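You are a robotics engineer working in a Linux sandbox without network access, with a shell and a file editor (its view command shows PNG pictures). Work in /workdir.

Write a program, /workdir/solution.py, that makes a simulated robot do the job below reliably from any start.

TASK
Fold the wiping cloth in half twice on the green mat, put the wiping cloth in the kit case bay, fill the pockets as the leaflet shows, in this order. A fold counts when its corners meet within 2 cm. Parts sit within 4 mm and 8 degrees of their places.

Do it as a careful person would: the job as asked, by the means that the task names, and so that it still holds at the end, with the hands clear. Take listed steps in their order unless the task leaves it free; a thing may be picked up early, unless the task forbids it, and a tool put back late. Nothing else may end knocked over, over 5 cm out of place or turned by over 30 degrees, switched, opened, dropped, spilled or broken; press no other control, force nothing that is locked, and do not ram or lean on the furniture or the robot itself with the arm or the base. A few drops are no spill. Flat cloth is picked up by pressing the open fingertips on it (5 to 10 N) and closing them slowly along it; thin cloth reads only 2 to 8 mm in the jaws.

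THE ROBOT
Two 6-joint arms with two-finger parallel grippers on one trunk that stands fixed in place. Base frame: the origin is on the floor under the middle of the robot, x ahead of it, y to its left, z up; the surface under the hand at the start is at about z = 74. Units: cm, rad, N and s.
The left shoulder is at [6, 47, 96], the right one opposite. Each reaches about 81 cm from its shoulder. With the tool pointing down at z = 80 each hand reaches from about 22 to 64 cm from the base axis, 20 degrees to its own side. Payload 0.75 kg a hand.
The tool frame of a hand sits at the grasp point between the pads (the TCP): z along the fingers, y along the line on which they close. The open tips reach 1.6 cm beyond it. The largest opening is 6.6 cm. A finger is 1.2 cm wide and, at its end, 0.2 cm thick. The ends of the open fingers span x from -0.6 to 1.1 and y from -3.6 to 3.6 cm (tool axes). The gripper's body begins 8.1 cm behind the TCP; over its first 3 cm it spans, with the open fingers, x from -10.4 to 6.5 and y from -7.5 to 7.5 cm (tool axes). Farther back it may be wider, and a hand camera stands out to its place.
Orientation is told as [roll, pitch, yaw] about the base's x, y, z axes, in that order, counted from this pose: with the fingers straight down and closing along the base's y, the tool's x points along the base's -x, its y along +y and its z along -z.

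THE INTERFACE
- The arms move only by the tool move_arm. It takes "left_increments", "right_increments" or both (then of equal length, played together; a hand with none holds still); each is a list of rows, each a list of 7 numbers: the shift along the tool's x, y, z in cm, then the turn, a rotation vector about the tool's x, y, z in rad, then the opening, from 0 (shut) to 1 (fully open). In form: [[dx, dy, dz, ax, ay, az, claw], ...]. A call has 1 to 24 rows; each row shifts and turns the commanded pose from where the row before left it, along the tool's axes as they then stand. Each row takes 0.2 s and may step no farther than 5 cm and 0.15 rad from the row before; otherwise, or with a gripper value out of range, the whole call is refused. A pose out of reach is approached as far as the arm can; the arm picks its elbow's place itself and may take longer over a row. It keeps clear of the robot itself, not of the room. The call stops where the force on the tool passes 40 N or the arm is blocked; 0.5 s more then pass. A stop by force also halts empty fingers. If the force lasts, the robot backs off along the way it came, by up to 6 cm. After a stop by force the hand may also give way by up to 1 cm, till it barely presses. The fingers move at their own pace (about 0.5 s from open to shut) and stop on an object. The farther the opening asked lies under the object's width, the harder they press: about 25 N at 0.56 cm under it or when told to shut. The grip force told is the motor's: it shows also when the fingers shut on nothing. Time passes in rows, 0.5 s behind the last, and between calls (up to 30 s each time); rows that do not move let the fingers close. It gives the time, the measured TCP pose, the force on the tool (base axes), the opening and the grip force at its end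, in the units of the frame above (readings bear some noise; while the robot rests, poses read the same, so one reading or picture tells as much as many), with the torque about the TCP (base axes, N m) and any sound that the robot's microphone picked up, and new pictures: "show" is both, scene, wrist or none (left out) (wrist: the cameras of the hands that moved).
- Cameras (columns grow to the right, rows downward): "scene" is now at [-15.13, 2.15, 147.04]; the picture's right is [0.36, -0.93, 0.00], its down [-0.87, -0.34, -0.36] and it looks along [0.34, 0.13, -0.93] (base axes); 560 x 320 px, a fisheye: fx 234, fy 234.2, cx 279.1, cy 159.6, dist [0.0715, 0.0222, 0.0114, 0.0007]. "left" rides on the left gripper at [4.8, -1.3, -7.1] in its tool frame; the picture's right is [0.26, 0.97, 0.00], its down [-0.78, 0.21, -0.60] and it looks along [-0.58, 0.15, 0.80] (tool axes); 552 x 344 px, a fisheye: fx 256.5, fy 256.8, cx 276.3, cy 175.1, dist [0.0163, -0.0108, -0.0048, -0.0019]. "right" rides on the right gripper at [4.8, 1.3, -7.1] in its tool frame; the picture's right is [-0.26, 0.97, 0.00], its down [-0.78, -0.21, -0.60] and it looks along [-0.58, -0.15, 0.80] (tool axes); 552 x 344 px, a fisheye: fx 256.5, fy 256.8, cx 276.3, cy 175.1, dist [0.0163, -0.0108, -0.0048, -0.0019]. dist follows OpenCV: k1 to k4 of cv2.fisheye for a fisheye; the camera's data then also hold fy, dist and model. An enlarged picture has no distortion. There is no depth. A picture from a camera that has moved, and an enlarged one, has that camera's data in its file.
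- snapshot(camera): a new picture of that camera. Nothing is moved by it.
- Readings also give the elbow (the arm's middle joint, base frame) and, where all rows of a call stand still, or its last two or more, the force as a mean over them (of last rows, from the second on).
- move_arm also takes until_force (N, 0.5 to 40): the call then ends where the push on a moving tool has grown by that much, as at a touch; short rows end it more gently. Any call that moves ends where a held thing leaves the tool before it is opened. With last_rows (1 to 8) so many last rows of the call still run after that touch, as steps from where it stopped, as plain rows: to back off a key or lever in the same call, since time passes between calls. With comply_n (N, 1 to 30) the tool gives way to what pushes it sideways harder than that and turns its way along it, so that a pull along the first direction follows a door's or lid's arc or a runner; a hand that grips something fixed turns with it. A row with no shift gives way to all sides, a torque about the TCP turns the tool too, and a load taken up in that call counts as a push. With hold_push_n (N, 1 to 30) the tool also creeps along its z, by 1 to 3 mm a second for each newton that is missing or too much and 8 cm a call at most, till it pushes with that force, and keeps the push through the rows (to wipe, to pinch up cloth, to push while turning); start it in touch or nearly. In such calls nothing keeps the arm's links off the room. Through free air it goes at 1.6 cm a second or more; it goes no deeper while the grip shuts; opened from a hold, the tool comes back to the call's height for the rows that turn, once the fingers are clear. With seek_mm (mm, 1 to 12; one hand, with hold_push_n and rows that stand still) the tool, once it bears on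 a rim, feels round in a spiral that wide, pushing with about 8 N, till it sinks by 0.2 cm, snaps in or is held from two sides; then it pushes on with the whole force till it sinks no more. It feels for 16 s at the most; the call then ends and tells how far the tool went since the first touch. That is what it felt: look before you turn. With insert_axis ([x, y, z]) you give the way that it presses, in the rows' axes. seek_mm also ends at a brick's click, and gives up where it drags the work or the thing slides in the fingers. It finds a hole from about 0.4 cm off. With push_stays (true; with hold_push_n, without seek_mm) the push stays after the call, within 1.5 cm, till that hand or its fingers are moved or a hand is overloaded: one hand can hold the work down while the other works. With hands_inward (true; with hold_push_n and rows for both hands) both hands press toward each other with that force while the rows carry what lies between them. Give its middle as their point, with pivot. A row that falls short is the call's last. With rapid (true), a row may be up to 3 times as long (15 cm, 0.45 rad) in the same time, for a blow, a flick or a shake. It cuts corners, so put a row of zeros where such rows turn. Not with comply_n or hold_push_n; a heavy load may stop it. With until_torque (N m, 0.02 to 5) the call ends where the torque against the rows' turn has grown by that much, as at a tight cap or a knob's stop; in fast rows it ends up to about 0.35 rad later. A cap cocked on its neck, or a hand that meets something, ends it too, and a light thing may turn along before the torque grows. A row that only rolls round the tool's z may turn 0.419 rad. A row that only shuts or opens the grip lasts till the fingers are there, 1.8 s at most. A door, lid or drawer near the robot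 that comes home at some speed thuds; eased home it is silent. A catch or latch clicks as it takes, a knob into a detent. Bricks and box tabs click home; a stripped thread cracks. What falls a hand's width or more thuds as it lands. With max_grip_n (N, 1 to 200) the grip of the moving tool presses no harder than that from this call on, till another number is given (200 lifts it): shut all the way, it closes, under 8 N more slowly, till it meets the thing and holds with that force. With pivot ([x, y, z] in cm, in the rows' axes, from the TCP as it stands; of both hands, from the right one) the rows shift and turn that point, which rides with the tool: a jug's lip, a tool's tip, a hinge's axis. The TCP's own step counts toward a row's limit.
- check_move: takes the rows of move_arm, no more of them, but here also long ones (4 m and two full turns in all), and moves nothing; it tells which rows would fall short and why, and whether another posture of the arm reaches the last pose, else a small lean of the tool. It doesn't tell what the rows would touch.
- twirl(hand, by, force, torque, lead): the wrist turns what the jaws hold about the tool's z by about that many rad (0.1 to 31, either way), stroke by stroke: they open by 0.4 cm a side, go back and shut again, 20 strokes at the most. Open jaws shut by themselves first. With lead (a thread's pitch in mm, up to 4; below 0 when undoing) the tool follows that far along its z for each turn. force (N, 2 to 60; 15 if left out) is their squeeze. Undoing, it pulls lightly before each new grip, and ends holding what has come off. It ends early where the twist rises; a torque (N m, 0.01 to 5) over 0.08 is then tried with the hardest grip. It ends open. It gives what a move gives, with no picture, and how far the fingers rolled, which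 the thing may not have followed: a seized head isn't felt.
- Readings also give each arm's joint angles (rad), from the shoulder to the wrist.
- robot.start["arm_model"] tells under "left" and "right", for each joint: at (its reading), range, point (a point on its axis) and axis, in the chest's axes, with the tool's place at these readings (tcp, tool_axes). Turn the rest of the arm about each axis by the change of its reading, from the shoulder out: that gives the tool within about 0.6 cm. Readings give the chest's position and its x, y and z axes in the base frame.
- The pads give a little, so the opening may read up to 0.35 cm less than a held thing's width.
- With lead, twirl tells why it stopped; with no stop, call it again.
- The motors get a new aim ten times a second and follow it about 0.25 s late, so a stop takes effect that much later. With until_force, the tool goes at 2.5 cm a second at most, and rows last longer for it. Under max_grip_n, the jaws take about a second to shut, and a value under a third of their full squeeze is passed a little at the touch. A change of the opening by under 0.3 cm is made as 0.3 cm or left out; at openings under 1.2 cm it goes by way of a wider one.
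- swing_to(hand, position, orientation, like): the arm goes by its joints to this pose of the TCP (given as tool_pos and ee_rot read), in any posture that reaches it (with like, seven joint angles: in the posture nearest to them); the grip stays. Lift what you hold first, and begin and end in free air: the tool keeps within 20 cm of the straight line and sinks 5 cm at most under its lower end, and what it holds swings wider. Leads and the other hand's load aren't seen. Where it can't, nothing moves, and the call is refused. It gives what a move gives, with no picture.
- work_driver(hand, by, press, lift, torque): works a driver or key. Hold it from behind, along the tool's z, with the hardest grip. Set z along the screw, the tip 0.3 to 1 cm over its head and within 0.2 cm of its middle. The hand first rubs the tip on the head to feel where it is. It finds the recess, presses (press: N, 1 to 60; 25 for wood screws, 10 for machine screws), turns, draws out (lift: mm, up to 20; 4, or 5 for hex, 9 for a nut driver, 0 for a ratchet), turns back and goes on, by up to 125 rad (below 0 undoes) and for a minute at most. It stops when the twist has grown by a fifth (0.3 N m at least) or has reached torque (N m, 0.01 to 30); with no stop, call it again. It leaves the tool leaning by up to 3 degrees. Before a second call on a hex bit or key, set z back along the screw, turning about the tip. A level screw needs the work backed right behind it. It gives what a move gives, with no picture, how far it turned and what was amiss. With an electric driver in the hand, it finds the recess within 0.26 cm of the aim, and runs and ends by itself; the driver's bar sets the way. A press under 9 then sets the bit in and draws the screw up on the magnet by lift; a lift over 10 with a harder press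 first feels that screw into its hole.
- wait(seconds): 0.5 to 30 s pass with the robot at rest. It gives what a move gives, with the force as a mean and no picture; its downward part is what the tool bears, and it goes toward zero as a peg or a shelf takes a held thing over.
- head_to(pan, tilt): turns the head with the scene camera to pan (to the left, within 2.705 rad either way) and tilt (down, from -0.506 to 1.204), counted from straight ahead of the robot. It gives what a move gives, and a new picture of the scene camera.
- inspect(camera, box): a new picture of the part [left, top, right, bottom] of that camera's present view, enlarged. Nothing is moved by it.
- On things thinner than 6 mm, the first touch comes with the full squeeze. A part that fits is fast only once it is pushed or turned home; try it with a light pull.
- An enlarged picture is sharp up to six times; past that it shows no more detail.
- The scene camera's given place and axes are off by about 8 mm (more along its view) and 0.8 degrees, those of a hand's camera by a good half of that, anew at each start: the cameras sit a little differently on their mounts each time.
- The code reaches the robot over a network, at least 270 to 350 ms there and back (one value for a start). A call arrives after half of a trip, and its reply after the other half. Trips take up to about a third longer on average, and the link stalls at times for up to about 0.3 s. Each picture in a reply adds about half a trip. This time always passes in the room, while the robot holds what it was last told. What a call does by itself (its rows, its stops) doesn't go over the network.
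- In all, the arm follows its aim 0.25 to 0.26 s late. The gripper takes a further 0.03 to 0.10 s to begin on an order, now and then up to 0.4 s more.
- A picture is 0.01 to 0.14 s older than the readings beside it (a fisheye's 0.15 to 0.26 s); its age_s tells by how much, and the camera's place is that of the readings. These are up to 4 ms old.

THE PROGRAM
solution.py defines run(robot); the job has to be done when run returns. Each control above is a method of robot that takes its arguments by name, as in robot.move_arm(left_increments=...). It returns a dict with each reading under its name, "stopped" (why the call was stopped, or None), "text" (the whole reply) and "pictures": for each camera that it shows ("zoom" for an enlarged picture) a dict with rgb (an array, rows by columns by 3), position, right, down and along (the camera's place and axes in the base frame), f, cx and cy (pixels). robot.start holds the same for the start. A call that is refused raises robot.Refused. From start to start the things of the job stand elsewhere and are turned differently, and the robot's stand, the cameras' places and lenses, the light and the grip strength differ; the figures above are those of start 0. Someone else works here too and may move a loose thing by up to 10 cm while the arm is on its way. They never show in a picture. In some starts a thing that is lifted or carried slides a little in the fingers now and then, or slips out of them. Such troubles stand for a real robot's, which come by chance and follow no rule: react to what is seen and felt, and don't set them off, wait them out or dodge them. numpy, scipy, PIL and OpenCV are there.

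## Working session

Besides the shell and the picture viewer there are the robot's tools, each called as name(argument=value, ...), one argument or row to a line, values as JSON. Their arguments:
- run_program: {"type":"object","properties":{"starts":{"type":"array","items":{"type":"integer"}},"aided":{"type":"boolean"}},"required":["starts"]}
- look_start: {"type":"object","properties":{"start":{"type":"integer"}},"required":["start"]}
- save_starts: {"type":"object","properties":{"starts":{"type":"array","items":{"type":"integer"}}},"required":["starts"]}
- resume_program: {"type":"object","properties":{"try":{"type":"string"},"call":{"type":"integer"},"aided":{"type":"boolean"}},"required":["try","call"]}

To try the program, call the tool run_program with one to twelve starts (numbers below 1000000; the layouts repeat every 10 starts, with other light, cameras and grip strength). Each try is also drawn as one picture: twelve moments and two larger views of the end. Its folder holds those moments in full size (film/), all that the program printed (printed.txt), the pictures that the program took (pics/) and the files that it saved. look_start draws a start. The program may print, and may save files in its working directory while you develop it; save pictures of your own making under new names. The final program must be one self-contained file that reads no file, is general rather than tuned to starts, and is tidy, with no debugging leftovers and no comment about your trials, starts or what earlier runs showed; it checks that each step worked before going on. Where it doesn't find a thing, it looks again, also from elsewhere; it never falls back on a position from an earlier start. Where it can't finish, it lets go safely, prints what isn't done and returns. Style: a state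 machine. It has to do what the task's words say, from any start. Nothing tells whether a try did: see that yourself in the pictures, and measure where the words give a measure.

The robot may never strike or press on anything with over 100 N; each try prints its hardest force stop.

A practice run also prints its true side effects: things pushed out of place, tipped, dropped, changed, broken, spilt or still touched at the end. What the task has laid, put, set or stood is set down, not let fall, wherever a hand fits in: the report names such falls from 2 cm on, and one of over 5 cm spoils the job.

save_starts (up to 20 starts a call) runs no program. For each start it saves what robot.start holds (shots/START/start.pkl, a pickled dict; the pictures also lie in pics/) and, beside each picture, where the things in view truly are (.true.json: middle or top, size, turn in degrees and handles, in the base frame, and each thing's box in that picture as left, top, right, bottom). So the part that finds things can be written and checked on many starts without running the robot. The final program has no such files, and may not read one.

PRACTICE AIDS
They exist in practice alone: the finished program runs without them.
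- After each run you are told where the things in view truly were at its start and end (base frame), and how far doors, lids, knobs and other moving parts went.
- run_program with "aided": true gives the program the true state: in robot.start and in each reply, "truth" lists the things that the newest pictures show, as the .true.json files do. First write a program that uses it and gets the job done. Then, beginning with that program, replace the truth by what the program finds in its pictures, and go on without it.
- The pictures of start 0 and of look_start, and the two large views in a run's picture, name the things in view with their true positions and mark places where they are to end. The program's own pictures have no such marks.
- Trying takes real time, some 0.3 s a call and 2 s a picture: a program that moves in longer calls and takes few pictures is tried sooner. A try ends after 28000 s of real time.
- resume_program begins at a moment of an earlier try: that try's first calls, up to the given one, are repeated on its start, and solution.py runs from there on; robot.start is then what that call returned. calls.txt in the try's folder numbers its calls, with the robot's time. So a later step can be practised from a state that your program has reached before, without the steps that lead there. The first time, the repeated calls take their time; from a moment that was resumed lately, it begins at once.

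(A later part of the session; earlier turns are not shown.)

```bash
cd /workdir; cat src/50_parts.py
```

```text
# ---------------------------------------------------------------- the parts and how they look

PALE, BLACK, GREY, GLASS = (190, 190, 185), (40, 40, 36), (102, 103, 103), (145, 168, 184)
GREEN, BLUE, TEAL = (37, 84, 40), (32, 52, 96), (39, 100, 101)
RED, BROWN, ORANGE, YELLOW = (108, 33, 28), (62, 43, 30), (140, 72, 29), (198, 168, 38)


class Part:
    """A stack of round layers (top, radius, rounding of its upper rim, colour), or a box of one layer.

    Its frame has the origin in the middle of its foot and z along its axis."""

    def __init__(self, name, pocket, hold, key, layers, sides=None):
        self.name, self.pocket, self.hold = name, np.array([*pocket, 0]), hold
        self.key, self.layers, self.sides, self.height = key, layers, sides, layers[-1][0]
        if sides:
            self.section, along = polygon_edges(rectangle(STILL, 0, *sides), 12)
            self.normals = np.cross(along, UP)
        else:
            self.section = self.normals = np.array([toward(angle) for angle in np.arange(48) * np.pi / 24])
        self.radius = layers[0][1] * norm(self.section).max()
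        self.pose, self.mistakes = None, []

    @property
    def stands(self):
        return self.pose.R[2, 2] > 0.9

    def is_mistaken_at(self, pose):
        """Whether two closer looks have not found the part where it seemed to be at this pose."""
        return sum(norm(placed(UP * self.hold, pose) - placed(UP * self.hold, other)) < 2
                   and abs(pose.R[2, 2] - other.R[2, 2]) < 0.5 for other in self.mistakes) > 1

    def key_height(self):
        return next((low + layer[0]) / 2 for low, layer in self.spans() if layer[3] is self.key)

    def spans(self):
        return zip([0] + [layer[0] for layer in self.layers], self.layers)

    def width(self, direction):
        return np.ptp(self.section @ direction) * self.layers[0][1]

    def hull(self):
        """Points that enclose the part, in its frame."""
        return np.concatenate([self.section[::4] * self.layers[0][1] + UP * z for z in np.linspace(0, self.height, 5)])

    def hides(self, points, eye):
        """Which of these points of its own frame the part hides from the eye."""
        hidden = np.zeros(len(points), bool)
        for low, (top, radius, rounding, _) in self.spans():
            for z in np.linspace(low, top - rounding, 4):
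                share = (z - points[:, 2]) / (eye[2] - points[:, 2])
                crossing = points + (eye - points) * share[:, None]
                inside = (crossing @ self.normals.T < radius * (self.section * self.normals).sum(1) - 0.06).all(1)
                hidden |= inside & (share > 1e-3) & (share < 1)
        return hidden

    def outline(self, eye):
        """The edges that show from the eye, as points and tangents in the part's frame."""
        points, tangents = [], []

        def rim(ring, z, rounding, sign, shown):
            middle = ring - self.normals * rounding + UP * (z - sign * rounding)
            sight = unit(eye - middle)
            outward = unit(self.normals * abs(sight[:, 2:]) + sign * UP * abs((sight * self.normals).sum(1))[:, None])
            points.append((middle + outward * rounding)[shown])
            tangents.append(np.cross(UP, self.normals)[shown])

        for low, (top, radius, rounding, _) in self.spans():
            ring = self.section * radius
            facing = ((eye - ring) * self.normals).sum(1) > 0
            rim(ring, low, 0.0 if low else 0.08, -1, facing == (eye[2] > low))
            if rounding:
                rim(ring, top, rounding, 1, (facing != (eye[2] > top)) | bool(self.sides))
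            for k in np.flatnonzero(facing != np.roll(facing, 1)):
                crease = np.linalg.lstsq(self.normals[[k - 1, k]], (ring * self.normals).sum(1)[[k - 1, k]], None)[0]
                heights = np.arange(low + 0.2, top - rounding, 0.35)
                points.append(crease + heights[:, None] * UP)
                tangents.append(np.tile(UP, (len(heights), 1)))
        points, tangents = np.concatenate(points), np.concatenate(tangents)
        shown = ~self.hides(points, eye)
        return points[shown], tangents[shown]

    def surface(self, eye):
        """Points of the faces that show from the eye, with their colours and the share of the view that they fill."""
        points, colours, weights = [], [], []
        for low, (top, radius, _, colour) in self.spans():
            ring, normals = self.section[::3] * radius, self.normals[::3]
            heights = np.arange(low + 0.3, top, 0.7)
            faces = [(ring + UP * z, normals, 0.7 * norm(ring[1] - ring[0])) for z in heights]
            if top == self.height:
                faces += [(ring * share + UP * top, UP, share * norm(ring[1]) * 0.4 * norm(ring[1] - ring[0]))
                          for share in (0.4, 0.8)]
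            for face, normal, area in faces:
                points.append(face)
                colours.append(np.tile(colour, (len(face), 1)))
                weights.append(area * np.clip((unit(eye - face) * normal).sum(1) - 0.25, 0, 1)
                               * (0.4 if colour is PALE else 1))
        points, colours, weights = map(np.concatenate, (points, colours, weights))
        shown = (weights > 0) & ~self.hides(points, eye)
        return points[shown], colours[shown], weights[shown] / weights[shown].sum()


def kit_parts():
    """The parts in the order of the leaflet, with their pockets in the case's frame and the fingertips' height."""
    return [
        Part("air duster can", (-9.17, 12.6), 4.8, GREEN,
             [(3.32, 2.0, 0, GREEN), (7.1, 2.03, 0, GREEN), (7.7, 2.0, 0.25, GREEN), (9.6, 1.68, 0.15, PALE)]),
        Part("swab tube", (-2.96, 12.6), 4.8, BLUE,
             [(2.95, 1.2, 0, BLUE), (6.37, 1.23, 0, BLUE), (6.87, 1.2, 0, BLUE), (8.4, 1.24, 0.2, PALE)]),
        Part("solvent bottle", (3.06, 12.6), 4.0, RED,
             [(2.75, 1.7, 0, PALE), (5.85, 1.73, 0, RED), (6.4, 1.7, 0.25, PALE), (8.4, 0.9, 0.12, RED)]),
        Part("grease stick", (9.07, 12.6), 4.2, YELLOW,
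             [(2.4, 1.35, 0, BROWN), (5.17, 1.38, 0, BROWN), (5.55, 1.35, 0, BROWN), (7.4, 1.39, 0.2, YELLOW)]),
        Part("wipes box", (-9.17, 7.18), 3.6, TEAL, [(5.8, 1.0, 0.08, TEAL)], (4.4, 2.8)),
        Part("ferrule cleaner", (-2.96, 7.18), 3.8, ORANGE, [(6.0, 1.0, 0.3, ORANGE), (8.0, 0.6, 0.12, GREY)]),
        Part("eye loupe", (3.06, 7.18), 3.1, BLACK, [(4.8, 1.45, 0.3, BLACK), (5.1, 1.15, 0.08, GLASS)]),
        Part("dust cap pot", (9.07, 7.18), 3.1, RED,
             [(1.7, 1.75, 0, RED), (3.7, 1.78, 0, RED), (3.97, 1.75, 0, RED), (5.0, 1.79, 0.2, PALE)])]


def tone(rgb):
    """Two hues and a brightness, scaled by how much light and shade change them."""
    logs = np.log(np.asarray(rgb, np.float32) + 14)
    return np.stack([(logs[..., 0] - logs[..., 1]) / 0.28, (logs[..., 2] - logs[..., 1]) / 0.32,
                     logs.max(-1) / 0.55], -1)


def likeness(tones, colour):
    return np.exp(-((tones - tone(colour)) ** 2).sum(-1) / 2)


def placed(points, pose):
    return pose.p + points @ pose.R.T


def seen_from(pose, point):
    return (point - pose.p) @ pose.R


def relative(frame, pose):
    return Pose(seen_from(frame, pose.p), frame.R.T @ pose.R)


def composed(frame, pose):
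    return Pose(placed(pose.p, frame), frame.R @ pose.R)


def shifts_within(reach, step, axes=(AHEAD, LEFT)):
    steps = np.arange(-round(reach / step), round(reach / step) + 1) * step
    return np.stack(np.meshgrid(*[steps] * len(axes)), -1).reshape(-1, len(axes)) @ np.array(axes)


class Matcher:
    """Compares a picture with the looks of things at supposed poses."""

    def __init__(self, view, point, blur):
        self.view = view
        self.scale = norm(view.project(point + view.pose.R[:, 0] * 0.1) - view.project(point)) * 10
        self.roots = np.sqrt(cv2.GaussianBlur(view.rgb, (0, 0), 0.7))
        self.tones = tone(cv2.GaussianBlur(view.rgb, (0, 0), 1.0))
        sigma = max(1.0, blur * self.scale)
        soft = cv2.GaussianBlur(self.roots, (0, 0), sigma)
        self.slopes = np.stack(np.gradient(soft, axis=(1, 0)), -1) * sigma * 2.5

    def pick(self, image, points):
        pixels = np.rint(self.view.project(points)).astype(int)
        inside = ((pixels >= 0) & (pixels < image.shape[1::-1])).all(-1)
        pixels[~inside] = 0
        return image[pixels[..., 1], pixels[..., 0]], inside

    def normals(self, points, tangents):
        return unit(self.view.project(points + 0.02 * tangents) - self.view.project(points))[:, ::-1] * [1, -1]

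    def edge_scores(self, points, tangents, shifts):
        """How well these edges show, from 0 to 1, under each shift."""
        normals = self.normals(points, tangents)
        slopes, inside = self.pick(self.slopes, points + shifts[:, None])
        across = norm((slopes * normals[:, None]).sum(-1))
        along = norm((slopes * (normals[:, ::-1] * [1, -1])[:, None]).sum(-1))
        rise = np.maximum(across - 1.5 * along, 0)
        return np.where(inside, rise / (rise + 1.0), 0.3).mean(1)

    def search(self, part, poses, shifts):
        """The best score, from 0 to 1, and pose among these poses, each under all the shifts."""
        best = (0.0, poses[0])
        for pose in poses:
            eye = seen_from(pose, self.view.pose.p)
            points, colours, weights = part.surface(eye)
            tones, inside = self.pick(self.tones, placed(points, pose) + shifts[:, None])
            colour = np.where(inside, likeness(tones, colours), 0.3) @ weights
            likely = np.flatnonzero(colour >= 0.6 * colour.max())
            points, tangents = part.outline(eye)
            edges = self.edge_scores(placed(points, pose), tangents @ pose.R.T, shifts[likely])
            scores = np.sqrt(colour[likely] * edges)
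            if scores.max() > best[0]:
                best = (scores.max(), Pose(pose.p + shifts[likely[scores.argmax()]], pose.R))
        return best

    def trace(self, points, tangents, reach):
        """The nearest clear edge across each model edge: its pixel, its normal and a weight that is 0 for none."""
        pixels, normals = self.view.project(points), self.normals(points, tangents)
        span = max(2.0, reach * self.scale)
        offsets = np.arange(-span - 3, span + 3.1, 0.5)
        grid = (pixels[:, None] + normals[:, None] * offsets[:, None]).astype(np.float32)
        strips = cv2.remap(self.roots, grid[..., 0], grid[..., 1], cv2.INTER_LINEAR, borderMode=cv2.BORDER_REPLICATE)
        rise = norm(ndimage.gaussian_filter1d(strips, 2, axis=1, order=1)) * 7
        peaks = (rise == ndimage.maximum_filter1d(rise, 5, axis=1)) & (abs(offsets) <= span)
        best = np.argmax(peaks * np.sqrt(rise) * np.exp(-(offsets / span) ** 2), 1)
        before, peak, after = (rise[np.arange(len(points)), best + k] for k in (-1, 0, 1))
        offset = offsets[best] + 0.25 * (before - after) / np.minimum(before - 2 * peak + after, -1e-9)
        inside = ((pixels > 3) & (pixels < np.array(self.roots.shape[1::-1]) - 4)).all(1)
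        return pixels + normals * offset[:, None], normals, np.clip(peak - 0.3, 0, 1) * inside * (best > 0)

    def refine(self, outline, pose, freedoms, reaches=(0.25, 0.12, 0.06)):
        """Fits a pose to the picture's edges. Returns it with the share of the outline that agrees.

        outline(pose) gives points and tangents in the thing's frame. A freedom is a shift and a turn, as large as
        may be expected."""
        freedoms = np.array(freedoms, float)
        moved = lambda x: Pose(pose.p + x @ freedoms[:, :3], turn(x @ freedoms[:, 3:]) @ pose.R)
        unknowns = np.zeros(len(freedoms))
        for reach in reaches:
            now = moved(unknowns)
            points, tangents = outline(now)
            edges, normals, weights = self.trace(placed(points, now), tangents @ now.R.T, reach)
            misses = lambda x: ((self.view.project(placed(points, moved(x))) - edges) * normals).sum(1)
            slack = max(0.6, reach * self.scale / 4)
            soften = lambda miss: weights * np.sign(miss) * np.sqrt(np.log1p((miss / slack) ** 2))
            unknowns = least_squares(lambda x: np.r_[soften(misses(x)), x], unknowns, max_nfev=10).x
        return moved(unknowns), np.mean((weights > 0.1) & (abs(misses(unknowns)) < 2 * slack))

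    def fit(self, part, pose, freedoms):
        return self.refine(lambda now: part.outline(seen_from(now, self.view.pose.p)), pose, freedoms)


def sliding(shift, spin, rise=0.0):
    """The freedoms of a thing that stands on a level face."""
    return np.diag([shift, shift, rise, 0, 0, spin])[[0, 1, 2, 5]]


def standing(part, point):
    """The poses to try for a part that stands at this point."""
    return [Pose(at(point, TABLE), rz(yaw)) for yaw in np.arange(0, np.pi, np.pi / 14 if part.sides else np.pi)]


def laid(part, point, yaw, roll=0.0):
    """The pose of a part that lies with its key layer over this point and its top toward yaw."""
    R = rz(yaw) @ ry(np.pi / 2) @ rz(roll)
    return Pose(at(point, TABLE + part.width(R[2]) / 2) - R[:, 2] * part.key_height(), R)


def lying(part, point):
    """The poses to try for a part that lies at this point."""
    if part.sides:
        return [laid(part, point, yaw, roll) for yaw in np.arange(14) * np.pi / 14 for roll in (0, np.pi / 2)]
    return [laid(part, point, yaw) for yaw in np.arange(28) * np.pi / 14]


def spot_part(matcher, part, grid, poses_at):
    """The best few (score, pose) for a part, from the patches of its key colour within this level grid."""
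    height = placed(UP * part.key_height(), poses_at(part, STILL)[0])[2] - TABLE
    tones, inside = matcher.pick(matcher.tones, grid + UP * height)
    step = norm(grid[1, 0] - grid[0, 0])
    alike = likeness(tones, part.key) * inside
    patches = ndimage.gaussian_filter(alike, 0.8 / step) - ndimage.gaussian_filter(alike, 3.0 / step)
    peaks = np.argwhere((patches == ndimage.maximum_filter(patches, int(3 / step))) & (patches > 0.08))
    found = [matcher.search(part, poses_at(part, grid[i, j]), shifts_within(3, 0.3))
             for i, j in sorted(peaks, key=lambda peak: -patches[tuple(peak)])[:8]]
    return sorted(found, key=lambda each: -each[0])


# ---------------------------------------------------------------- the case

Bay = namedtuple("Bay", "centre entry to_edge to_wall")


class Case:
    """The kit case. Its frame has the origin under its middle and y toward the foam."""

    WIDTH, LENGTH, RIM, WALL, FOAM, FOAM_EDGE, DEPTH, PLAY = 25.6, 32.4, 4.0, 0.5, 3.6, 4.1, 2.4, 0.1
    BAY_CENTRE, BAY_SIDES = np.array([0.0, -5.9, 0.0]), np.array([24.4, 19.4, 0.0])

    def __init__(self, parts):
        self.parts, self.empty = parts, list(parts)
        self.pose = self.home = None

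    def seat(self, part):
        """The pose of the part in its pocket."""
        return composed(self.pose, Pose(part.pocket + UP * (self.FOAM - self.DEPTH), np.eye(3)))

    def contents(self):
        return [(part, self.seat(part)) for part in self.parts if part not in self.empty]

    def bay(self):
        """The bay's middle, the way into it from the mat, and how far its edge and the case's wall lie before it."""
        entry = max((*self.pose.R.T[:2], *-self.pose.R.T[:2]), key=lambda axis: axis @ -LEFT)
        centre, entry = at(placed(self.BAY_CENTRE, self.pose), 0), toward(heading(entry))
        return Bay(centre, entry, abs(entry @ self.pose.R) @ self.BAY_SIDES / 2,
                   ((centre - self.corners(0)) @ entry).max())

    def mouth(self, part):
        """The middle of the part's pocket at the top of the foam."""
        return placed(part.pocket + UP * self.FOAM, self.pose)

    def covers(self, point):
        return all(abs(seen_from(self.pose, point)[:2]) < [self.WIDTH / 2, self.LENGTH / 2])

    def corners(self, z):
        return placed(rectangle(UP * z, 0, self.WIDTH, self.LENGTH), self.pose)

    def outline(self, eye, with_contents):
        """The edges that show from the eye, as points and tangents in the case's frame.

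        These are the mouths of the empty pockets, the foam's edge where its foot cannot be mistaken for it, and
        the seated parts if they are asked for."""
        edges = [(part.pocket + UP * self.FOAM + part.section * part.layers[0][1] + part.normals * self.PLAY,
                  np.cross(UP, part.normals)) for part in self.empty]
        if not -0.04 < (self.FOAM_EDGE - eye[1]) / eye[2] < 0.3:
            edges.append((np.linspace(-AHEAD, AHEAD, 40) * 11 + [0, self.FOAM_EDGE, self.FOAM], np.tile(AHEAD, (40, 1))))
        for part, pose in self.contents() if with_contents else ():
            foot = seen_from(self.pose, pose.p)
            points, tangents = part.outline(eye - foot)
            edges.append(((points + foot)[points[:, 2] > self.DEPTH], tangents[points[:, 2] > self.DEPTH]))
        return map(np.concatenate, zip(*edges))

    def spot(self, view, centre):
        """The rough pose at which the blue rim runs round the foam and the bay."""
        step = 0.5
        grid = level_grid(at(centre, TABLE + self.RIM), 0, 80, 80, step)
        blue = sample(cv2.GaussianBlur(blue_mask(view).astype(np.float32), (0, 0), 2), view.project(grid))
        window = level_grid(STILL, 0, 46, 46, step)
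        best = (-np.inf, None)
        for yaw in np.arange(0, 2 * np.pi, 0.04):
            x, y, _ = np.moveaxis(window @ rz(yaw), -1, 0)
            outside = np.maximum(abs(x) - self.WIDTH / 2, abs(y) - self.LENGTH / 2)
            pattern = np.select([abs(outside + 0.3) < 0.5, (outside < -1) & (y > self.FOAM_EDGE + 0.5), outside < -1,
                                 (outside > 0.7) & (outside < 2.2)], [1.0, -0.3, 0.05, -0.15])
            scores = cv2.matchTemplate(blue, pattern.astype(np.float32), cv2.TM_CCORR)
            if scores.max() > best[0]:
                i, j = np.array(np.unravel_index(scores.argmax(), scores.shape)) + len(window) // 2
                best = (scores.max(), Pose(at(grid[i, j], TABLE), rz(yaw)))
        return best[1]
```

```bash
cd /workdir; cat src/60_grips.py; cat dev/held2.py; cat dev/load.py; cat dev/spy.py
```

```text
# ---------------------------------------------------------------- planning grips

class Block:
    """A convex obstacle, bounded by planes that are given as outward normals and points on them."""

    def __init__(self, normals, points):
        self.normals = unit(normals)
        self.offsets = (self.normals * points).sum(1)

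    def distance(self, points):
        return (points @ self.normals.T - self.offsets).max(-1).min()


def part_block(part, pose):
    normals = np.r_[part.normals[::4], [UP, -UP]] @ pose.R.T
    return Block(normals, placed(np.r_[part.section[::4] * part.layers[0][1], [UP * part.height, STILL]], pose))


def case_block(case):
    corners = case.corners(case.RIM)
    return Block(np.r_[np.cross(np.roll(corners, -1, 0) - corners, UP), [UP]], np.r_[corners, corners[:1]])


def room_blocks(case):
    """The wall on the left, the robot's stand, and the cards that stand behind the mat and the case."""
    card = [-1.0, 0.0, 0.36]
    corners = case.corners(0)
    return [Block([-LEFT], [[0, 73, 0]]), Block([AHEAD, UP], [[18, 0, 83]]),
            Block([card, LEFT, -LEFT], [[63, 12, TABLE]] * 2 + [[0, corners[:, 1].max() + 12, 0]]),
            Block([card, LEFT], [[max(61, corners[:, 0].max()), 12, TABLE]])]


def box_points(low, high):
    axes = [np.linspace(a, b, int((b - a) / 2) + 2) for a, b in zip(low, high)]
    return np.stack(np.meshgrid(*axes), -1).reshape(-1, 3)


def finger_points(gap):
    """Points that fill each of the two fingers, in the tool's frame."""
    return [np.array([(x * min(0.6 + 0.4 * back, 3.4), side * (gap / 2 + y * min(0.25 + 0.4 * back, 2.6)), TIP - back)
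                      for back in range(10) for x in (-1, -0.4, 0.4, 1) for y in (0, 1)]) for side in (-1, 1)]


def hand_points(arm, gap):
    """Points that fill the fingers, the crossbar, the camera, its mount and the wrist, in the tool's frame."""
    return np.concatenate([*finger_points(gap), box_points((-2.2, -7.5, -10), (2.2, 7.5, -7.6)),
                           box_points((3, -1.3, -10.5), (6.5, 1.3, -7.1)) - LEFT * arm.side * 1.3,
                           box_points((-10.4, -2.6, -15), (-3, 2.6, -9.5)), box_points((-3.5, -3, -21), (4, 3, -11))])


def clearance(points, pose, blocks):
    points = placed(points, pose)
    return min(block.distance(points) for block in blocks)


def between(begin, end, count=8):
    spin = turn_of(end.R @ begin.R.T)
    return [Pose(begin.p + (end.p - begin.p) * t, turn(spin * t) @ begin.R) for t in np.linspace(0, 1, count)]


def grip_on(part, yaw, lean):
    """The tool's pose in the part's frame, with the fingers closing square to its axis.

    A hand that leans far, to reach a distant part, takes it with the very tips."""
    R = tilt(toward(yaw), lean) @ rz(yaw) @ TOOL_DOWN
    height, beyond_axis = part.hold + 1.0, 1.0
    if not part.stands:
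        beyond_axis = min(1.0, part.width(part.pose.R[2]) / 2 - 0.45)
    elif lean > 0.8:
        height, beyond_axis = height + 0.2, 0.4
    return Pose(UP * height - R[:, 2] * (TIP - beyond_axis), R)


def backed(pose, height=SAFE_HEIGHT):
    """The pose drawn back along the fingers until their tips are at this height."""
    return Pose(pose.p + pose.R[:, 2] * ((height - pose.p[2]) / pose.R[2, 2] - TIP), pose.R)


def grip_options(arm, part, pose, yaws, lean, spare, blocks):
    """The (cost, yaw, tool pose) of each usable grip on the part at this pose, the best first."""
    options = []
    for yaw in yaws:
        tool = composed(pose, grip_on(part, yaw, lean))
        if tool.R[2, 2] > -0.55 or abs(tool.R[2, 1]) > 0.1:
            continue
        margin = min(arm.margin(each) for each in (tool, raised(tool, 11), backed(tool)))
        if margin < 0.02:
            continue
        points = hand_points(arm, min(part.width(toward(yaw + np.pi / 2)) + spare, FULL_GAP))
        room = min(clearance(points, each, blocks) for each in between(tool, backed(tool), 4) + [raised(tool, 4)])
        if room > 0.4 and placed(points, tool)[:, 2].min() > TABLE + 0.1:
            wrist = arm.inverse(tool)[3:]
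            options.append((2 / min(room, 3) + 0.05 / min(margin, 0.25) + 0.15 * norm(wrist[::2]), yaw, tool))
    return sorted(options, key=lambda option: option[0])


def carrying_path(arm, part, grip, begin, end, blocks):
    """The lowest clear way for a held part from one tool pose to another, straight or by a bend; or None."""
    points = np.r_[hand_points(arm, 2 * part.radius), seen_from(grip, part.hull())]
    for bend in (0, 10):
        for lift in range(4, 16):
            path = between(raised(begin, lift), raised(end, max(3, lift + begin.p[2] - end.p[2])), 12)
            path = [Pose(p - toward(arm.bearing(p)) * bend * np.sin(t), R)
                    for t, (p, R) in zip(np.linspace(0, np.pi, 12), path)]
            angles = np.array([arm.inverse(pose) for pose in path])
            if min(arm.margin(pose) for pose in path) < 0 or abs(np.diff(angles, axis=0)).max() > 0.7:
                break
            rooms = [clearance(points, pose, blocks) for pose in path]
            if min(rooms[1:-1]) > min(2.5, rooms[0], rooms[-1]) and min(rooms) > 1.5:
                return path
    return None


Transfer = namedtuple("Transfer", "arm part grip end path")


def plan_transfer(arm, part, target, blocks, rim=()):
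    """A grip that suits the part both where it is and at the target, with the way between; or None."""
    plans = []
    leans = [*np.arange(0, 0.75, 0.1), 0.78, 0.84, 0.9, 0.96]
    if target.R[2, 2] < 0.5:
        leans = [sign * (np.pi / 2 + slant) for slant in (0, -0.3, 0.3, -0.55, 0.55, -0.8, 0.8) for sign in (1, -1)]
    for rank, lean in enumerate(leans):
        for yaws in ([(0, np.pi), (np.pi / 2, -np.pi / 2)] if part.sides else [np.arange(24) * np.pi / 12]):
            takes = grip_options(arm, part, part.pose, yaws, lean, TAKING_ROOM, [*blocks, *rim])
            puts = grip_options(arm, part, target, yaws, lean, LEAVING_ROOM, blocks) if takes else []
            plans += [(take[0] + put[0] + 0.2 * rank, grip_on(part, take[1], lean), take[2], put[2])
                      for take in takes[:6] for put in puts[:6]]
        if plans and min(plan[0] for plan in plans) < 0.2 * rank + 2:
            break
    for _, grip, begin, end in sorted(plans, key=lambda plan: plan[0])[:40]:
        path = carrying_path(arm, part, grip, begin, end, [*blocks, *rim])
        if path:
            return Transfer(arm, part, grip, end, path)
    return None
exec(open('/workdir/dev/load.py').read())
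import pickle
out=[]
for r in runs('048*')+runs('049*'):
    L=open(r.d+'log.txt').read().split('\n'); S=pickle.load(open(r.d+'state.pkl','rb')) if os.path.exists(r.d+'state.pkl') else {}
    N={p[0]['n']:k for k,p in enumerate(r.pics)}; first=False; arm=None
    for i,l in enumerate(L):
        if l.startswith('   gap'): first=True
        m=re.match(r'## (\d+) held(\d)',l)
        if m and L[i+1].startswith('   held'):
            n,j=int(m[1]),int(m[2]); k=N[n]; a={x.name:x for x in r.rig.arms}[r.pics[k][0]['kw']['camera']]
            g=re.findall(r'\[(.*?)\]',L[i+1]); sc,p,dp,dr=[np.array([float(x) for x in s.split()]) for s in g]
            new=Pose(*S[n]['held']); old=Pose(new.p-dp,turn(np.radians(dr)).T@new.R)
            e,c,pp,f=r.pics[k]; v=View(dict(pp,rgb=np.zeros((2,2,3)))); tool=a.tool_in(v); t=r.truth(k).get(NAMES[j])
            tl=lambda h:np.degrees(np.arccos(np.clip(composed(tool,h).R[2,2],-1,1)))
            if t: out.append(dict(run=r.d.split('/')[-2],n=n,k=k,j=j,first=first,arm=a.name,old=tuple(old),new=tuple(new),t0=tl(old),t1=tl(new),true=t['tilt'],dr=dr,dp=dp,sc=sc))
            first=False
pickle.dump(out,open('/tmp/held2.pkl','wb'))
for j in range(8):
    O=[o for o in out if o['j']==j]; e=np.array([abs(o['t1']-o['true']) for o in O]); print(NAMES[j],len(O),'err>6:',(e>6).sum(),'med %.1f'%np.median(e))
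print('big changes:')
for o in out:
    if norm(o['dr'])>7: print(o['run'][:3],o['run'][-3:],o['n'],o['j'],o['arm'][0],'first' if o['first'] else '     ','old %.0f new %.0f true %s'%(o['t0'],o['t1'],o['true']),o['sc'],o['dr'].round(0),o['dp'].round(1))
import pickle,json,glob,os,sys,cv2,numpy as np
G={}; exec(''.join(open(f).read() for f in sorted(glob.glob('/workdir/src/[1-8]*.py'))),G); globals().update(G)
np.set_printoptions(precision=2,suppress=True,linewidth=220)
class Run:
    def __init__(s,name):
        s.d='/workdir/runs/'+name+'/'; s.start=pickle.load(open(s.d+'start.pkl','rb')); s.log=pickle.load(open(s.d+'log.pkl','rb'))
        s.rig=Rig(s); s.mat,s.rig.scene_error,E=pickle.load(open(s.d+'cal.pkl','rb'))
        for a,(e,r) in zip(s.rig.arms,E): a.error,a.rise=e,r
        files=sorted(f for f in glob.glob(s.d+'pics/*.png') if not os.path.basename(f).startswith('000')); s.pics=[]
        for e in s.log:
            for c,p in e['pics'].items():
                if files: s.pics.append((e,c,p,files.pop(0)))
    def view(s,k):
        e,c,p,f=s.pics[k]; cam=e['kw'].get('camera',c); arm={a.name:a for a in s.rig.arms}.get(cam)
        return s.rig.corrected(View(dict(p,rgb=cv2.imread(f)[:,:,::-1])),arm)
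    def truth(s,k): return {t['name']:t for t in s.pics[k][0]['r'].get('truth') or []}
    def zooms(s): return [k for k,p in enumerate(s.pics) if p[1]=='zoom']
import re
NAMES=['air duster can','swab tube','solvent bottle','grease stick','wipes box','ferrule cleaner','eye loupe','dust cap pot']
def tagged(r,tag,off=0):
    T={m[1]:int(m[0]) for m in re.findall(r'## (\d+) (\S+)',open(r.d+'log.txt').read())}
    ks=[k for k,p in enumerate(r.pics) if p[0]['n']==T.get(tag)]
    return ks[0]+off if ks else None
def runs(g): return [Run(os.path.basename(d)) for d in sorted(glob.glob('/workdir/runs/'+g)) if os.path.exists(d+'/log.pkl')]
def alltruth(r,n=1e9):
    T={}
    for rep in [r.start]+[e['r'] for e in r.log if e['n']<=n]: T.update({t['name']:t for t in rep.get('truth') or []})
    return T
def bgr(v): return np.ascontiguousarray(np.clip(v.rgb[...,::-1],0,255).astype(np.uint8))
def dots(im,px,col=(0,0,255),r=1):
    for p in np.asarray(px).reshape(-1,2):
        if abs(p).max()<3000: cv2.circle(im,(int(round(p[0]*8)),int(round(p[1]*8))),int(r*8),col,-1,cv2.LINE_AA,3)
    return im
def grid(ims,cols,out='/workdir/view/a.png',size=None):
    ims=[cv2.resize(i,(size,int(size*i.shape[0]/i.shape[1])),interpolation=cv2.INTER_AREA) if size else i for i in ims]
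    h=max(i.shape[0] for i in ims); w=max(i.shape[1] for i in ims)
    ims=[np.pad(i,((0,h-i.shape[0]),(0,w-i.shape[1]),(0,0))) for i in ims]
    while len(ims)%cols: ims.append(ims[0]*0)
    cv2.imwrite(out,np.vstack([np.hstack(ims[i:i+cols]) for i in range(0,len(ims),cols)]))
def label(im,t,y=16): cv2.putText(im,str(t),(3,y),0,.55,(0,0,255),1,cv2.LINE_AA); return im


import os, pickle, time, traceback
np.set_printoptions(precision=2, suppress=True, linewidth=220)
_out = []
def note(*a):
    if not _out: _out.append(open('log.txt', 'w', buffering=1))
    print(*a, file=_out[0])
TRUTH = {}
NO = int(os.getcwd().split('start')[-1].split('_')[0]) if 'start' in os.getcwd() else 0
class Spy:
    def __init__(s, robot):
        s._r = robot; s.start = robot.start; s.Refused = robot.Refused; s.log = []; s._upd(robot.start); s.t0 = time.time()
        pickle.dump(robot.start, open('start.pkl', 'wb'))
    def _upd(s, r):
        for t in r.get('truth') or []: TRUTH[t['name']] = t
    def __getattr__(s, name):
        def f(**kw):
            t = time.time(); r = getattr(s._r, name)(**kw); s._upd(r)
            s.log.append(dict(n=len(s.log) + 1, name=name, kw=kw, wall=time.time() - t, r={k: v for k, v in r.items() if k != 'pictures'},
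                              pics={c: {a: b for a, b in p.items() if a != 'rgb'} for c, p in (r.get('pictures') or {}).items()}))
            if r.get('stopped') or 'out of reach' in r['text']:
                note('   !!', len(s.log), name, r.get('stopped'), [l for l in r['text'].split('\n') if 'out of reach' in l])
            return r
        return f
    def save(s): pickle.dump(s.log, open('log.pkl', 'wb'))
def state(rig, tag, arms=None):
    for a in arms or rig.arms:
        P = a.pose
        note(len(rig.robot.log), tag, a.name[0], P.p, 'tilt', np.degrees(P.R[:2, 2]).round(1), 'F', a.force, 'Tx %.2f' % (P.R.T @ a.torque)[0], 'gap', a.gap, a.squeeze)
def run(robot):
    spy = Spy(robot)
    try: main(spy)
    except Exception: note(traceback.format_exc()); print(traceback.format_exc()[-600:])
    finally: spy.save(); note('wall', time.time() - spy.t0)
```

```bash
cd /workdir; cat src/10_geom.py src/20_arm.py
```

```text
"""Folds the wiping cloth twice, lays it in the kit case's bay and seats the parts in their pockets."""
import copy
from collections import Counter, namedtuple

import cv2
import numpy as np
from scipy import ndimage
from scipy.optimize import least_squares
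from scipy.spatial.transform import Rotation

# Lengths are in cm and angles in rad. The work frame is the base frame with the table top at TABLE.
TABLE = 74.0
MAT_SIDE = 44.0
AHEAD, LEFT, UP = np.eye(3)
STILL = np.zeros(3)
TOOL_DOWN = np.diag([-1.0, 1.0, -1.0])
FULL_GAP, FLAT_OPENING = 6.6, 4.4
TIP = 1.6
SAFE_HEIGHT = TABLE + 12.0
HEAD_TILT = 0.8
TAKING_ROOM, LEAVING_ROOM = 2.2, 1.2


class Trouble(Exception):
    """A step cannot be done."""


def require(condition, trouble):
    if not condition:
        raise Trouble(trouble)


# ---------------------------------------------------------------- geometry

Pose = namedtuple("Pose", "p R")


def turn(vector):
    return Rotation.from_rotvec(vector).as_matrix()


def turn_of(matrix):
    return Rotation.from_matrix(matrix).as_rotvec()


def ry(angle):
    c, s = np.cos(angle), np.sin(angle)
    return np.array([[c, 0, s], [0, 1, 0], [-s, 0, c]])


def rz(angle):
    c, s = np.cos(angle), np.sin(angle)
    return np.array([[c, -s, 0], [s, c, 0], [0, 0, 1]])


def norm(vector):
    return np.linalg.norm(vector, axis=-1)


def unit(vector):
    return np.asarray(vector, float) / (norm(vector)[..., None] + 1e-12)


def at(point, z):
    """The point at another height."""
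    return np.array([point[0], point[1], z], float)


def heading(vector):
    return np.arctan2(vector[1], vector[0])


def toward(angle):
    return np.array([np.cos(angle), np.sin(angle), 0.0])


def left_of(direction):
    return np.cross(UP, direction)


def tilt(direction, angle):
    """The turn that swings a downward tool's fingertips toward this level direction."""
    return turn(np.cross(direction, UP) * angle)


def tipped(tip, R):
    """The pose that has its fingertips at this point."""
    return Pose(tip - R[:, 2] * TIP, R)


def raised(pose, height):
    return Pose(pose.p + UP * height, pose.R)


def wrap(angle, period=2 * np.pi):
    return (angle + period / 2) % period - period / 2


class View:
    """A picture with its camera, fisheye or pinhole."""

    def __init__(self, picture):
        self.rgb = np.asarray(picture["rgb"], np.float32)
        u, _, v = np.linalg.svd(np.array([picture["right"], picture["down"], picture["along"]], float).T)
        self.told = self.pose = Pose(np.array(picture["position"], float), u @ v)
        self.focal = np.array([picture["f"], picture.get("fy", picture["f"])], float)
        self.centre = np.array([picture["cx"], picture["cy"]], float)
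        self.dist = picture.get("dist")

    def placed(self, pose):
        other = copy.copy(self)
        other.pose = pose
        return other

    def stretch(self, angle):
        square, k = angle * angle, self.dist
        return 1 + square * (k[0] + square * (k[1] + square * (k[2] + square * k[3])))

    def project(self, points):
        d = (np.asarray(points, float) - self.pose.p) @ self.pose.R
        if self.dist is None:
            return self.centre + self.focal * d[..., :2] / np.maximum(d[..., 2:], 1e-3)
        radius = np.hypot(d[..., 0], d[..., 1]) + 1e-12
        angle = np.minimum(np.arctan2(radius, d[..., 2]), 1.45)
        return self.centre + self.focal * d[..., :2] * (angle * self.stretch(angle) / radius)[..., None]

    def ray(self, pixels):
        m = (np.asarray(pixels, float) - self.centre) / self.focal
        if self.dist is None:
            d = np.concatenate([m, np.ones_like(m[..., :1])], -1)
        else:
            angle = bent = norm(m) + 1e-12
            for _ in range(12):
                angle = bent / self.stretch(np.minimum(angle, 1.45))
            d = np.concatenate([m * (np.sin(angle) / bent)[..., None], np.cos(angle)[..., None]], -1)
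        return unit(d) @ self.pose.R.T

    def hit(self, pixels, z):
        """Where the rays of these pixels meet the level z."""
        d = self.ray(pixels)
        return self.pose.p + d * (z - self.pose.p[2]) / np.minimum(d[..., 2:], -1e-3)


def sample(image, pixels, outside=0.0):
    return ndimage.map_coordinates(image, [pixels[..., 1], pixels[..., 0]], order=1, cval=outside)


# ---------------------------------------------------------------- arms

class Arm:
    """Kinematics of one arm, and the error between its readings and its true pose."""

    UPPER, FORE, HAND = np.array([6.0, 0.0, 30.0]), 30.0, 19.97
    # Spread of the error: camera shift and turn on its mount, then the six joints' offsets.
    SPREAD = np.array([0.5] * 3 + [0.008] * 3 + [0.02] * 3 + [0.04] * 3)
    # Joint ranges, with the wrist kept bent away from its singular posture.
    LOW, HIGH = np.array([-3.0, -1.8, 0.05, -2.2, 0.2, -2.9]), np.array([3.0, 1.25, 3.0, 2.2, 2.15, 2.9])

    def __init__(self, name, start):
        self.name = name
        self.side = 1 if name == "left" else -1
        self.shoulder = np.array([6.0, 47.0 * self.side, 96.0])
        self.error = np.zeros(12)
        self.rise = 0.0
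        self.update(start)
        self.aim = self.read.R
        self.opening = FULL_GAP if self.gap > FULL_GAP - 0.3 else self.gap
        self.whole = View(start["pictures"][name])
        camera = self.whole.told
        self.mount = Pose(self.read.R.T @ (camera.p - self.read.p), self.read.R.T @ camera.R)

    def update(self, reply):
        value = lambda key: np.array(reply[f"{self.name}_{key}"], float)
        self.read = Pose(value("tool_pos"), Rotation.from_euler("xyz", value("ee_rot")).as_matrix() @ TOOL_DOWN)
        self.gap, self.squeeze = float(value("finger_gap")), float(value("grip_force"))
        self.force, self.torque = value("force"), value("torque")
        self.angles = value("joint angles")

    def forward(self, q):
        upper = rz(q[0]) @ ry(q[1])
        fore = upper @ ry(q[2])
        tool = fore @ rz(q[3]) @ ry(q[4]) @ rz(q[5])
        return Pose(self.shoulder + upper @ self.UPPER + fore[:, 2] * self.FORE + tool[:, 2] * self.HAND, tool)

    def inverse(self, pose):
        wrist = pose.p - pose.R[:, 2] * self.HAND - self.shoulder
        upper, offset = norm(self.UPPER), np.arctan2(self.UPPER[0], self.UPPER[2])
        bend = np.arccos(np.clip((wrist @ wrist - upper ** 2 - self.FORE ** 2) / (2 * upper * self.FORE), -1, 1))
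        lean = np.arctan2(norm(wrist[:2]), wrist[2]) - np.arctan2(self.FORE * np.sin(bend),
                                                                  upper + self.FORE * np.cos(bend))
        m = (rz(heading(wrist)) @ ry(lean + bend)).T @ pose.R
        return np.array([heading(wrist), lean - offset, bend + offset, np.arctan2(m[1, 2], m[0, 2]),
                         np.arccos(np.clip(m[2, 2], -1, 1)), np.arctan2(m[2, 1], -m[2, 0])])

    def true_of(self, read):
        pose = self.forward(self.inverse(read) + self.error[6:])
        return Pose(pose.p + UP * self.rise, pose.R)

    def reading_of(self, pose):
        """The reading that the arm gives when it truly is at this pose."""
        read = pose
        for _ in range(3):
            true, model = self.true_of(read), self.forward(self.inverse(read))
            read = Pose(pose.p - true.p + model.p, pose.R @ true.R.T @ model.R)
        return read

    @property
    def pose(self):
        return self.true_of(self.read)

    def tool_in(self, view):
        """The true pose of the tool when its camera took this view."""
        R = view.told.R @ self.mount.R.T
        return self.true_of(Pose(view.told.p - R @ self.mount.p, R))

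    def camera_at(self, tool):
        return Pose(tool.p + tool.R @ (self.mount.p + self.error[:3]), tool.R @ turn(self.error[3:6]) @ self.mount.R)

    def bearing(self, point):
        return heading(point - self.shoulder)

    @property
    def tip(self):
        pose = self.pose
        return pose.p + pose.R[:, 2] * TIP

    @property
    def holds(self):
        return self.opening == 0 and self.gap > 0.1

    def reaches(self, pose, stoop=1.17):
        return norm(pose.p - pose.R[:, 2] * self.HAND - self.shoulder) < 59.3 and self.inverse(pose)[1] < stoop

    def margin(self, pose):
        """How far, in rad, the joints are from their limits at this pose."""
        q = self.inverse(pose)
        return min((q - self.LOW).min(), (self.HIGH - q).min()) if self.reaches(pose, self.HIGH[1]) else -1.0

    def swing(self, goal):
        """Poses that lead to the goal with the joints turning evenly."""
        begin, end = self.inverse(self.pose), self.inverse(goal)
        return [self.forward(q) for q in np.linspace(begin, end, int(abs(end - begin).max() / 0.12) + 2)[1:]]

    def lean_for(self, tips, R, direction, least=0.0):
        """The least lean toward this direction with which the fingertips reach all these points."""
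        for lean in np.arange(least, 1.2, 0.02):
            if all(self.reaches(tipped(tip, tilt(direction, lean) @ R)) for tip in tips):
                return lean
        raise Trouble(f"the {self.name} hand cannot reach {np.round(tips[0])}")

    def reaching(self, tip, R):
        """The pose with the fingertips at this point, leaned outward from R as far as the reach needs."""
        out, closing = toward(self.bearing(tip)), unit(at(R[:, 1], 0))
        direction = unit(out - 0.5 * closing * (out @ closing))
        return tipped(tip, tilt(direction, self.lean_for([tip], R, direction)) @ R)

    def upright(self, point, yaw, least=0.0):
        """The pose at this point with the tool turned by yaw and pointing down as nearly as it can."""
        point, R = np.asarray(point, float), rz(yaw) @ TOOL_DOWN
        out = toward(self.bearing(point))
        return Pose(point, tilt(out, self.lean_for([point - UP * TIP], R, out, least)) @ R)


class Rig:
    """The robot: moves in the work frame and corrected pictures."""

    def __init__(self, robot):
        self.robot = robot
        self.left, self.right = self.arms = [Arm(name, robot.start) for name in ("left", "right")]
        self.scene_error = np.zeros(6)
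        self.scene, self.pan = View(robot.start["pictures"]["scene"]), None

    def call(self, name, **arguments):
        reply = getattr(self.robot, name)(**arguments)
        if "left_tool_pos" in reply:
            for arm in self.arms:
                arm.update(reply)
        return reply

    def play(self, rows, may_stop=False, **options):
        """Runs rows that are given in the base frame as (shift, turn, opening). True if none was stopped."""
        count = max(len(each) for each in rows.values())
        for first in range(0, count, 24):
            increments, aims = {}, {}
            for arm, each in rows.items():
                each = each + [(STILL, STILL, each[-1][2])] * (count - len(each))
                R, out = arm.aim, []
                for shift, spin, opening in each[first:first + 24]:
                    out.append([float(v) for v in (*(R.T @ shift), *(R.T @ spin), opening / FULL_GAP)])
                    R = turn(spin) @ R
                increments[arm.name + "_increments"], aims[arm] = out, (R, opening)
            reply = self.call("move_arm", **increments, **options)
            for arm, (R, opening) in aims.items():
                short = reply["stopped"] or f"{arm.name} hand out of reach" in reply["text"]
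                arm.aim, arm.opening = arm.read.R if short else R, opening
            if reply["stopped"]:
                require(may_stop, reply["stopped"])
                return False
        return True

    def move(self, paths, step=4.0, still=0, opening=None, **options):
        """Takes each arm through its poses, in step, starting from where it is measured to be."""
        rows = {arm: [] for arm in paths}
        last = {arm: arm.read for arm in paths}
        gaps = {arm: arm.opening if opening is None else opening for arm in paths}
        for index in range(max(len(path) for path in paths.values())):
            legs = {}
            for arm, path in paths.items():
                goal = arm.reading_of(path[min(index, len(path) - 1)])
                legs[arm], last[arm] = (goal.p - last[arm].p, turn_of(goal.R @ last[arm].R.T)), goal
            count = int(max(max(norm(shift) / step, norm(spin) / 0.14) for shift, spin in legs.values())) + 1
            for arm, (shift, spin) in legs.items():
                rows[arm] += [(shift / count, spin / count, gaps[arm])] * count
        for arm in paths:
            rows[arm] += [(STILL, STILL, gaps[arm])] * still
        return self.play(rows, **options)

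    def settle(self, goals, tolerance=0.15, tries=3):
        """Corrects the arms until they rest at their goals."""
        for _ in range(tries):
            off = {arm: [goal] for arm, goal in goals.items()
                   if norm(goal.p - arm.pose.p) > tolerance
                   or norm(turn_of(goal.R @ arm.pose.R.T)) > tolerance / 15}
            if off:
                self.move(off, still=2)

    def follow(self, plans, **options):
        """Plays each arm's (pose, opening) steps as they stand, from wherever it is."""
        rows = {}
        for arm, plan in plans.items():
            reads = [arm.reading_of(pose) for pose, _ in plan]
            rows[arm] = [(b.p - a.p, turn_of(b.R @ a.R.T), opening)
                         for a, b, (_, opening) in zip(reads, reads[1:], plan[1:])]
        return self.play(rows, **options)

    def grip(self, arms, openings, **options):
        """Steps the fingers through these openings while the arms stand still."""
        return self.play({arm: [(STILL, STILL, gap) for gap in openings] for arm in arms}, **options)

    def corrected(self, view, arm=None):
        if arm:
            return view.placed(arm.camera_at(arm.tool_in(view)))
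        p, R = view.told
        return view.placed(Pose(p + R @ self.scene_error[:3], R @ turn(self.scene_error[3:])))

    def snapshot(self, arm=None):
        name = arm.name if arm else "scene"
        return self.corrected(View(self.call("snapshot", camera=name)["pictures"][name]), arm)

    def aim_head(self, pan):
        if pan != self.pan:
            self.scene, self.pan = View(self.call("head_to", pan=pan, tilt=HEAD_TILT)["pictures"]["scene"]), pan

    def zoom(self, points, arm=None):
        """An enlarged picture of these points, from the scene camera or from an arm's."""
        whole = arm.whole.placed(arm.camera_at(arm.pose)) if arm else self.corrected(self.scene)
        pixels = whole.project(points)
        size = np.array(whole.rgb.shape[1::-1]) - 1
        low = np.clip(pixels.min(0), 0, size - 40)
        high = np.clip(pixels.max(0), low + 40, size)
        reply = self.call("inspect", camera=arm.name if arm else "scene", box=[int(v) for v in (*low, *high)])
        return self.corrected(View(reply["pictures"]["zoom"]), arm)
```

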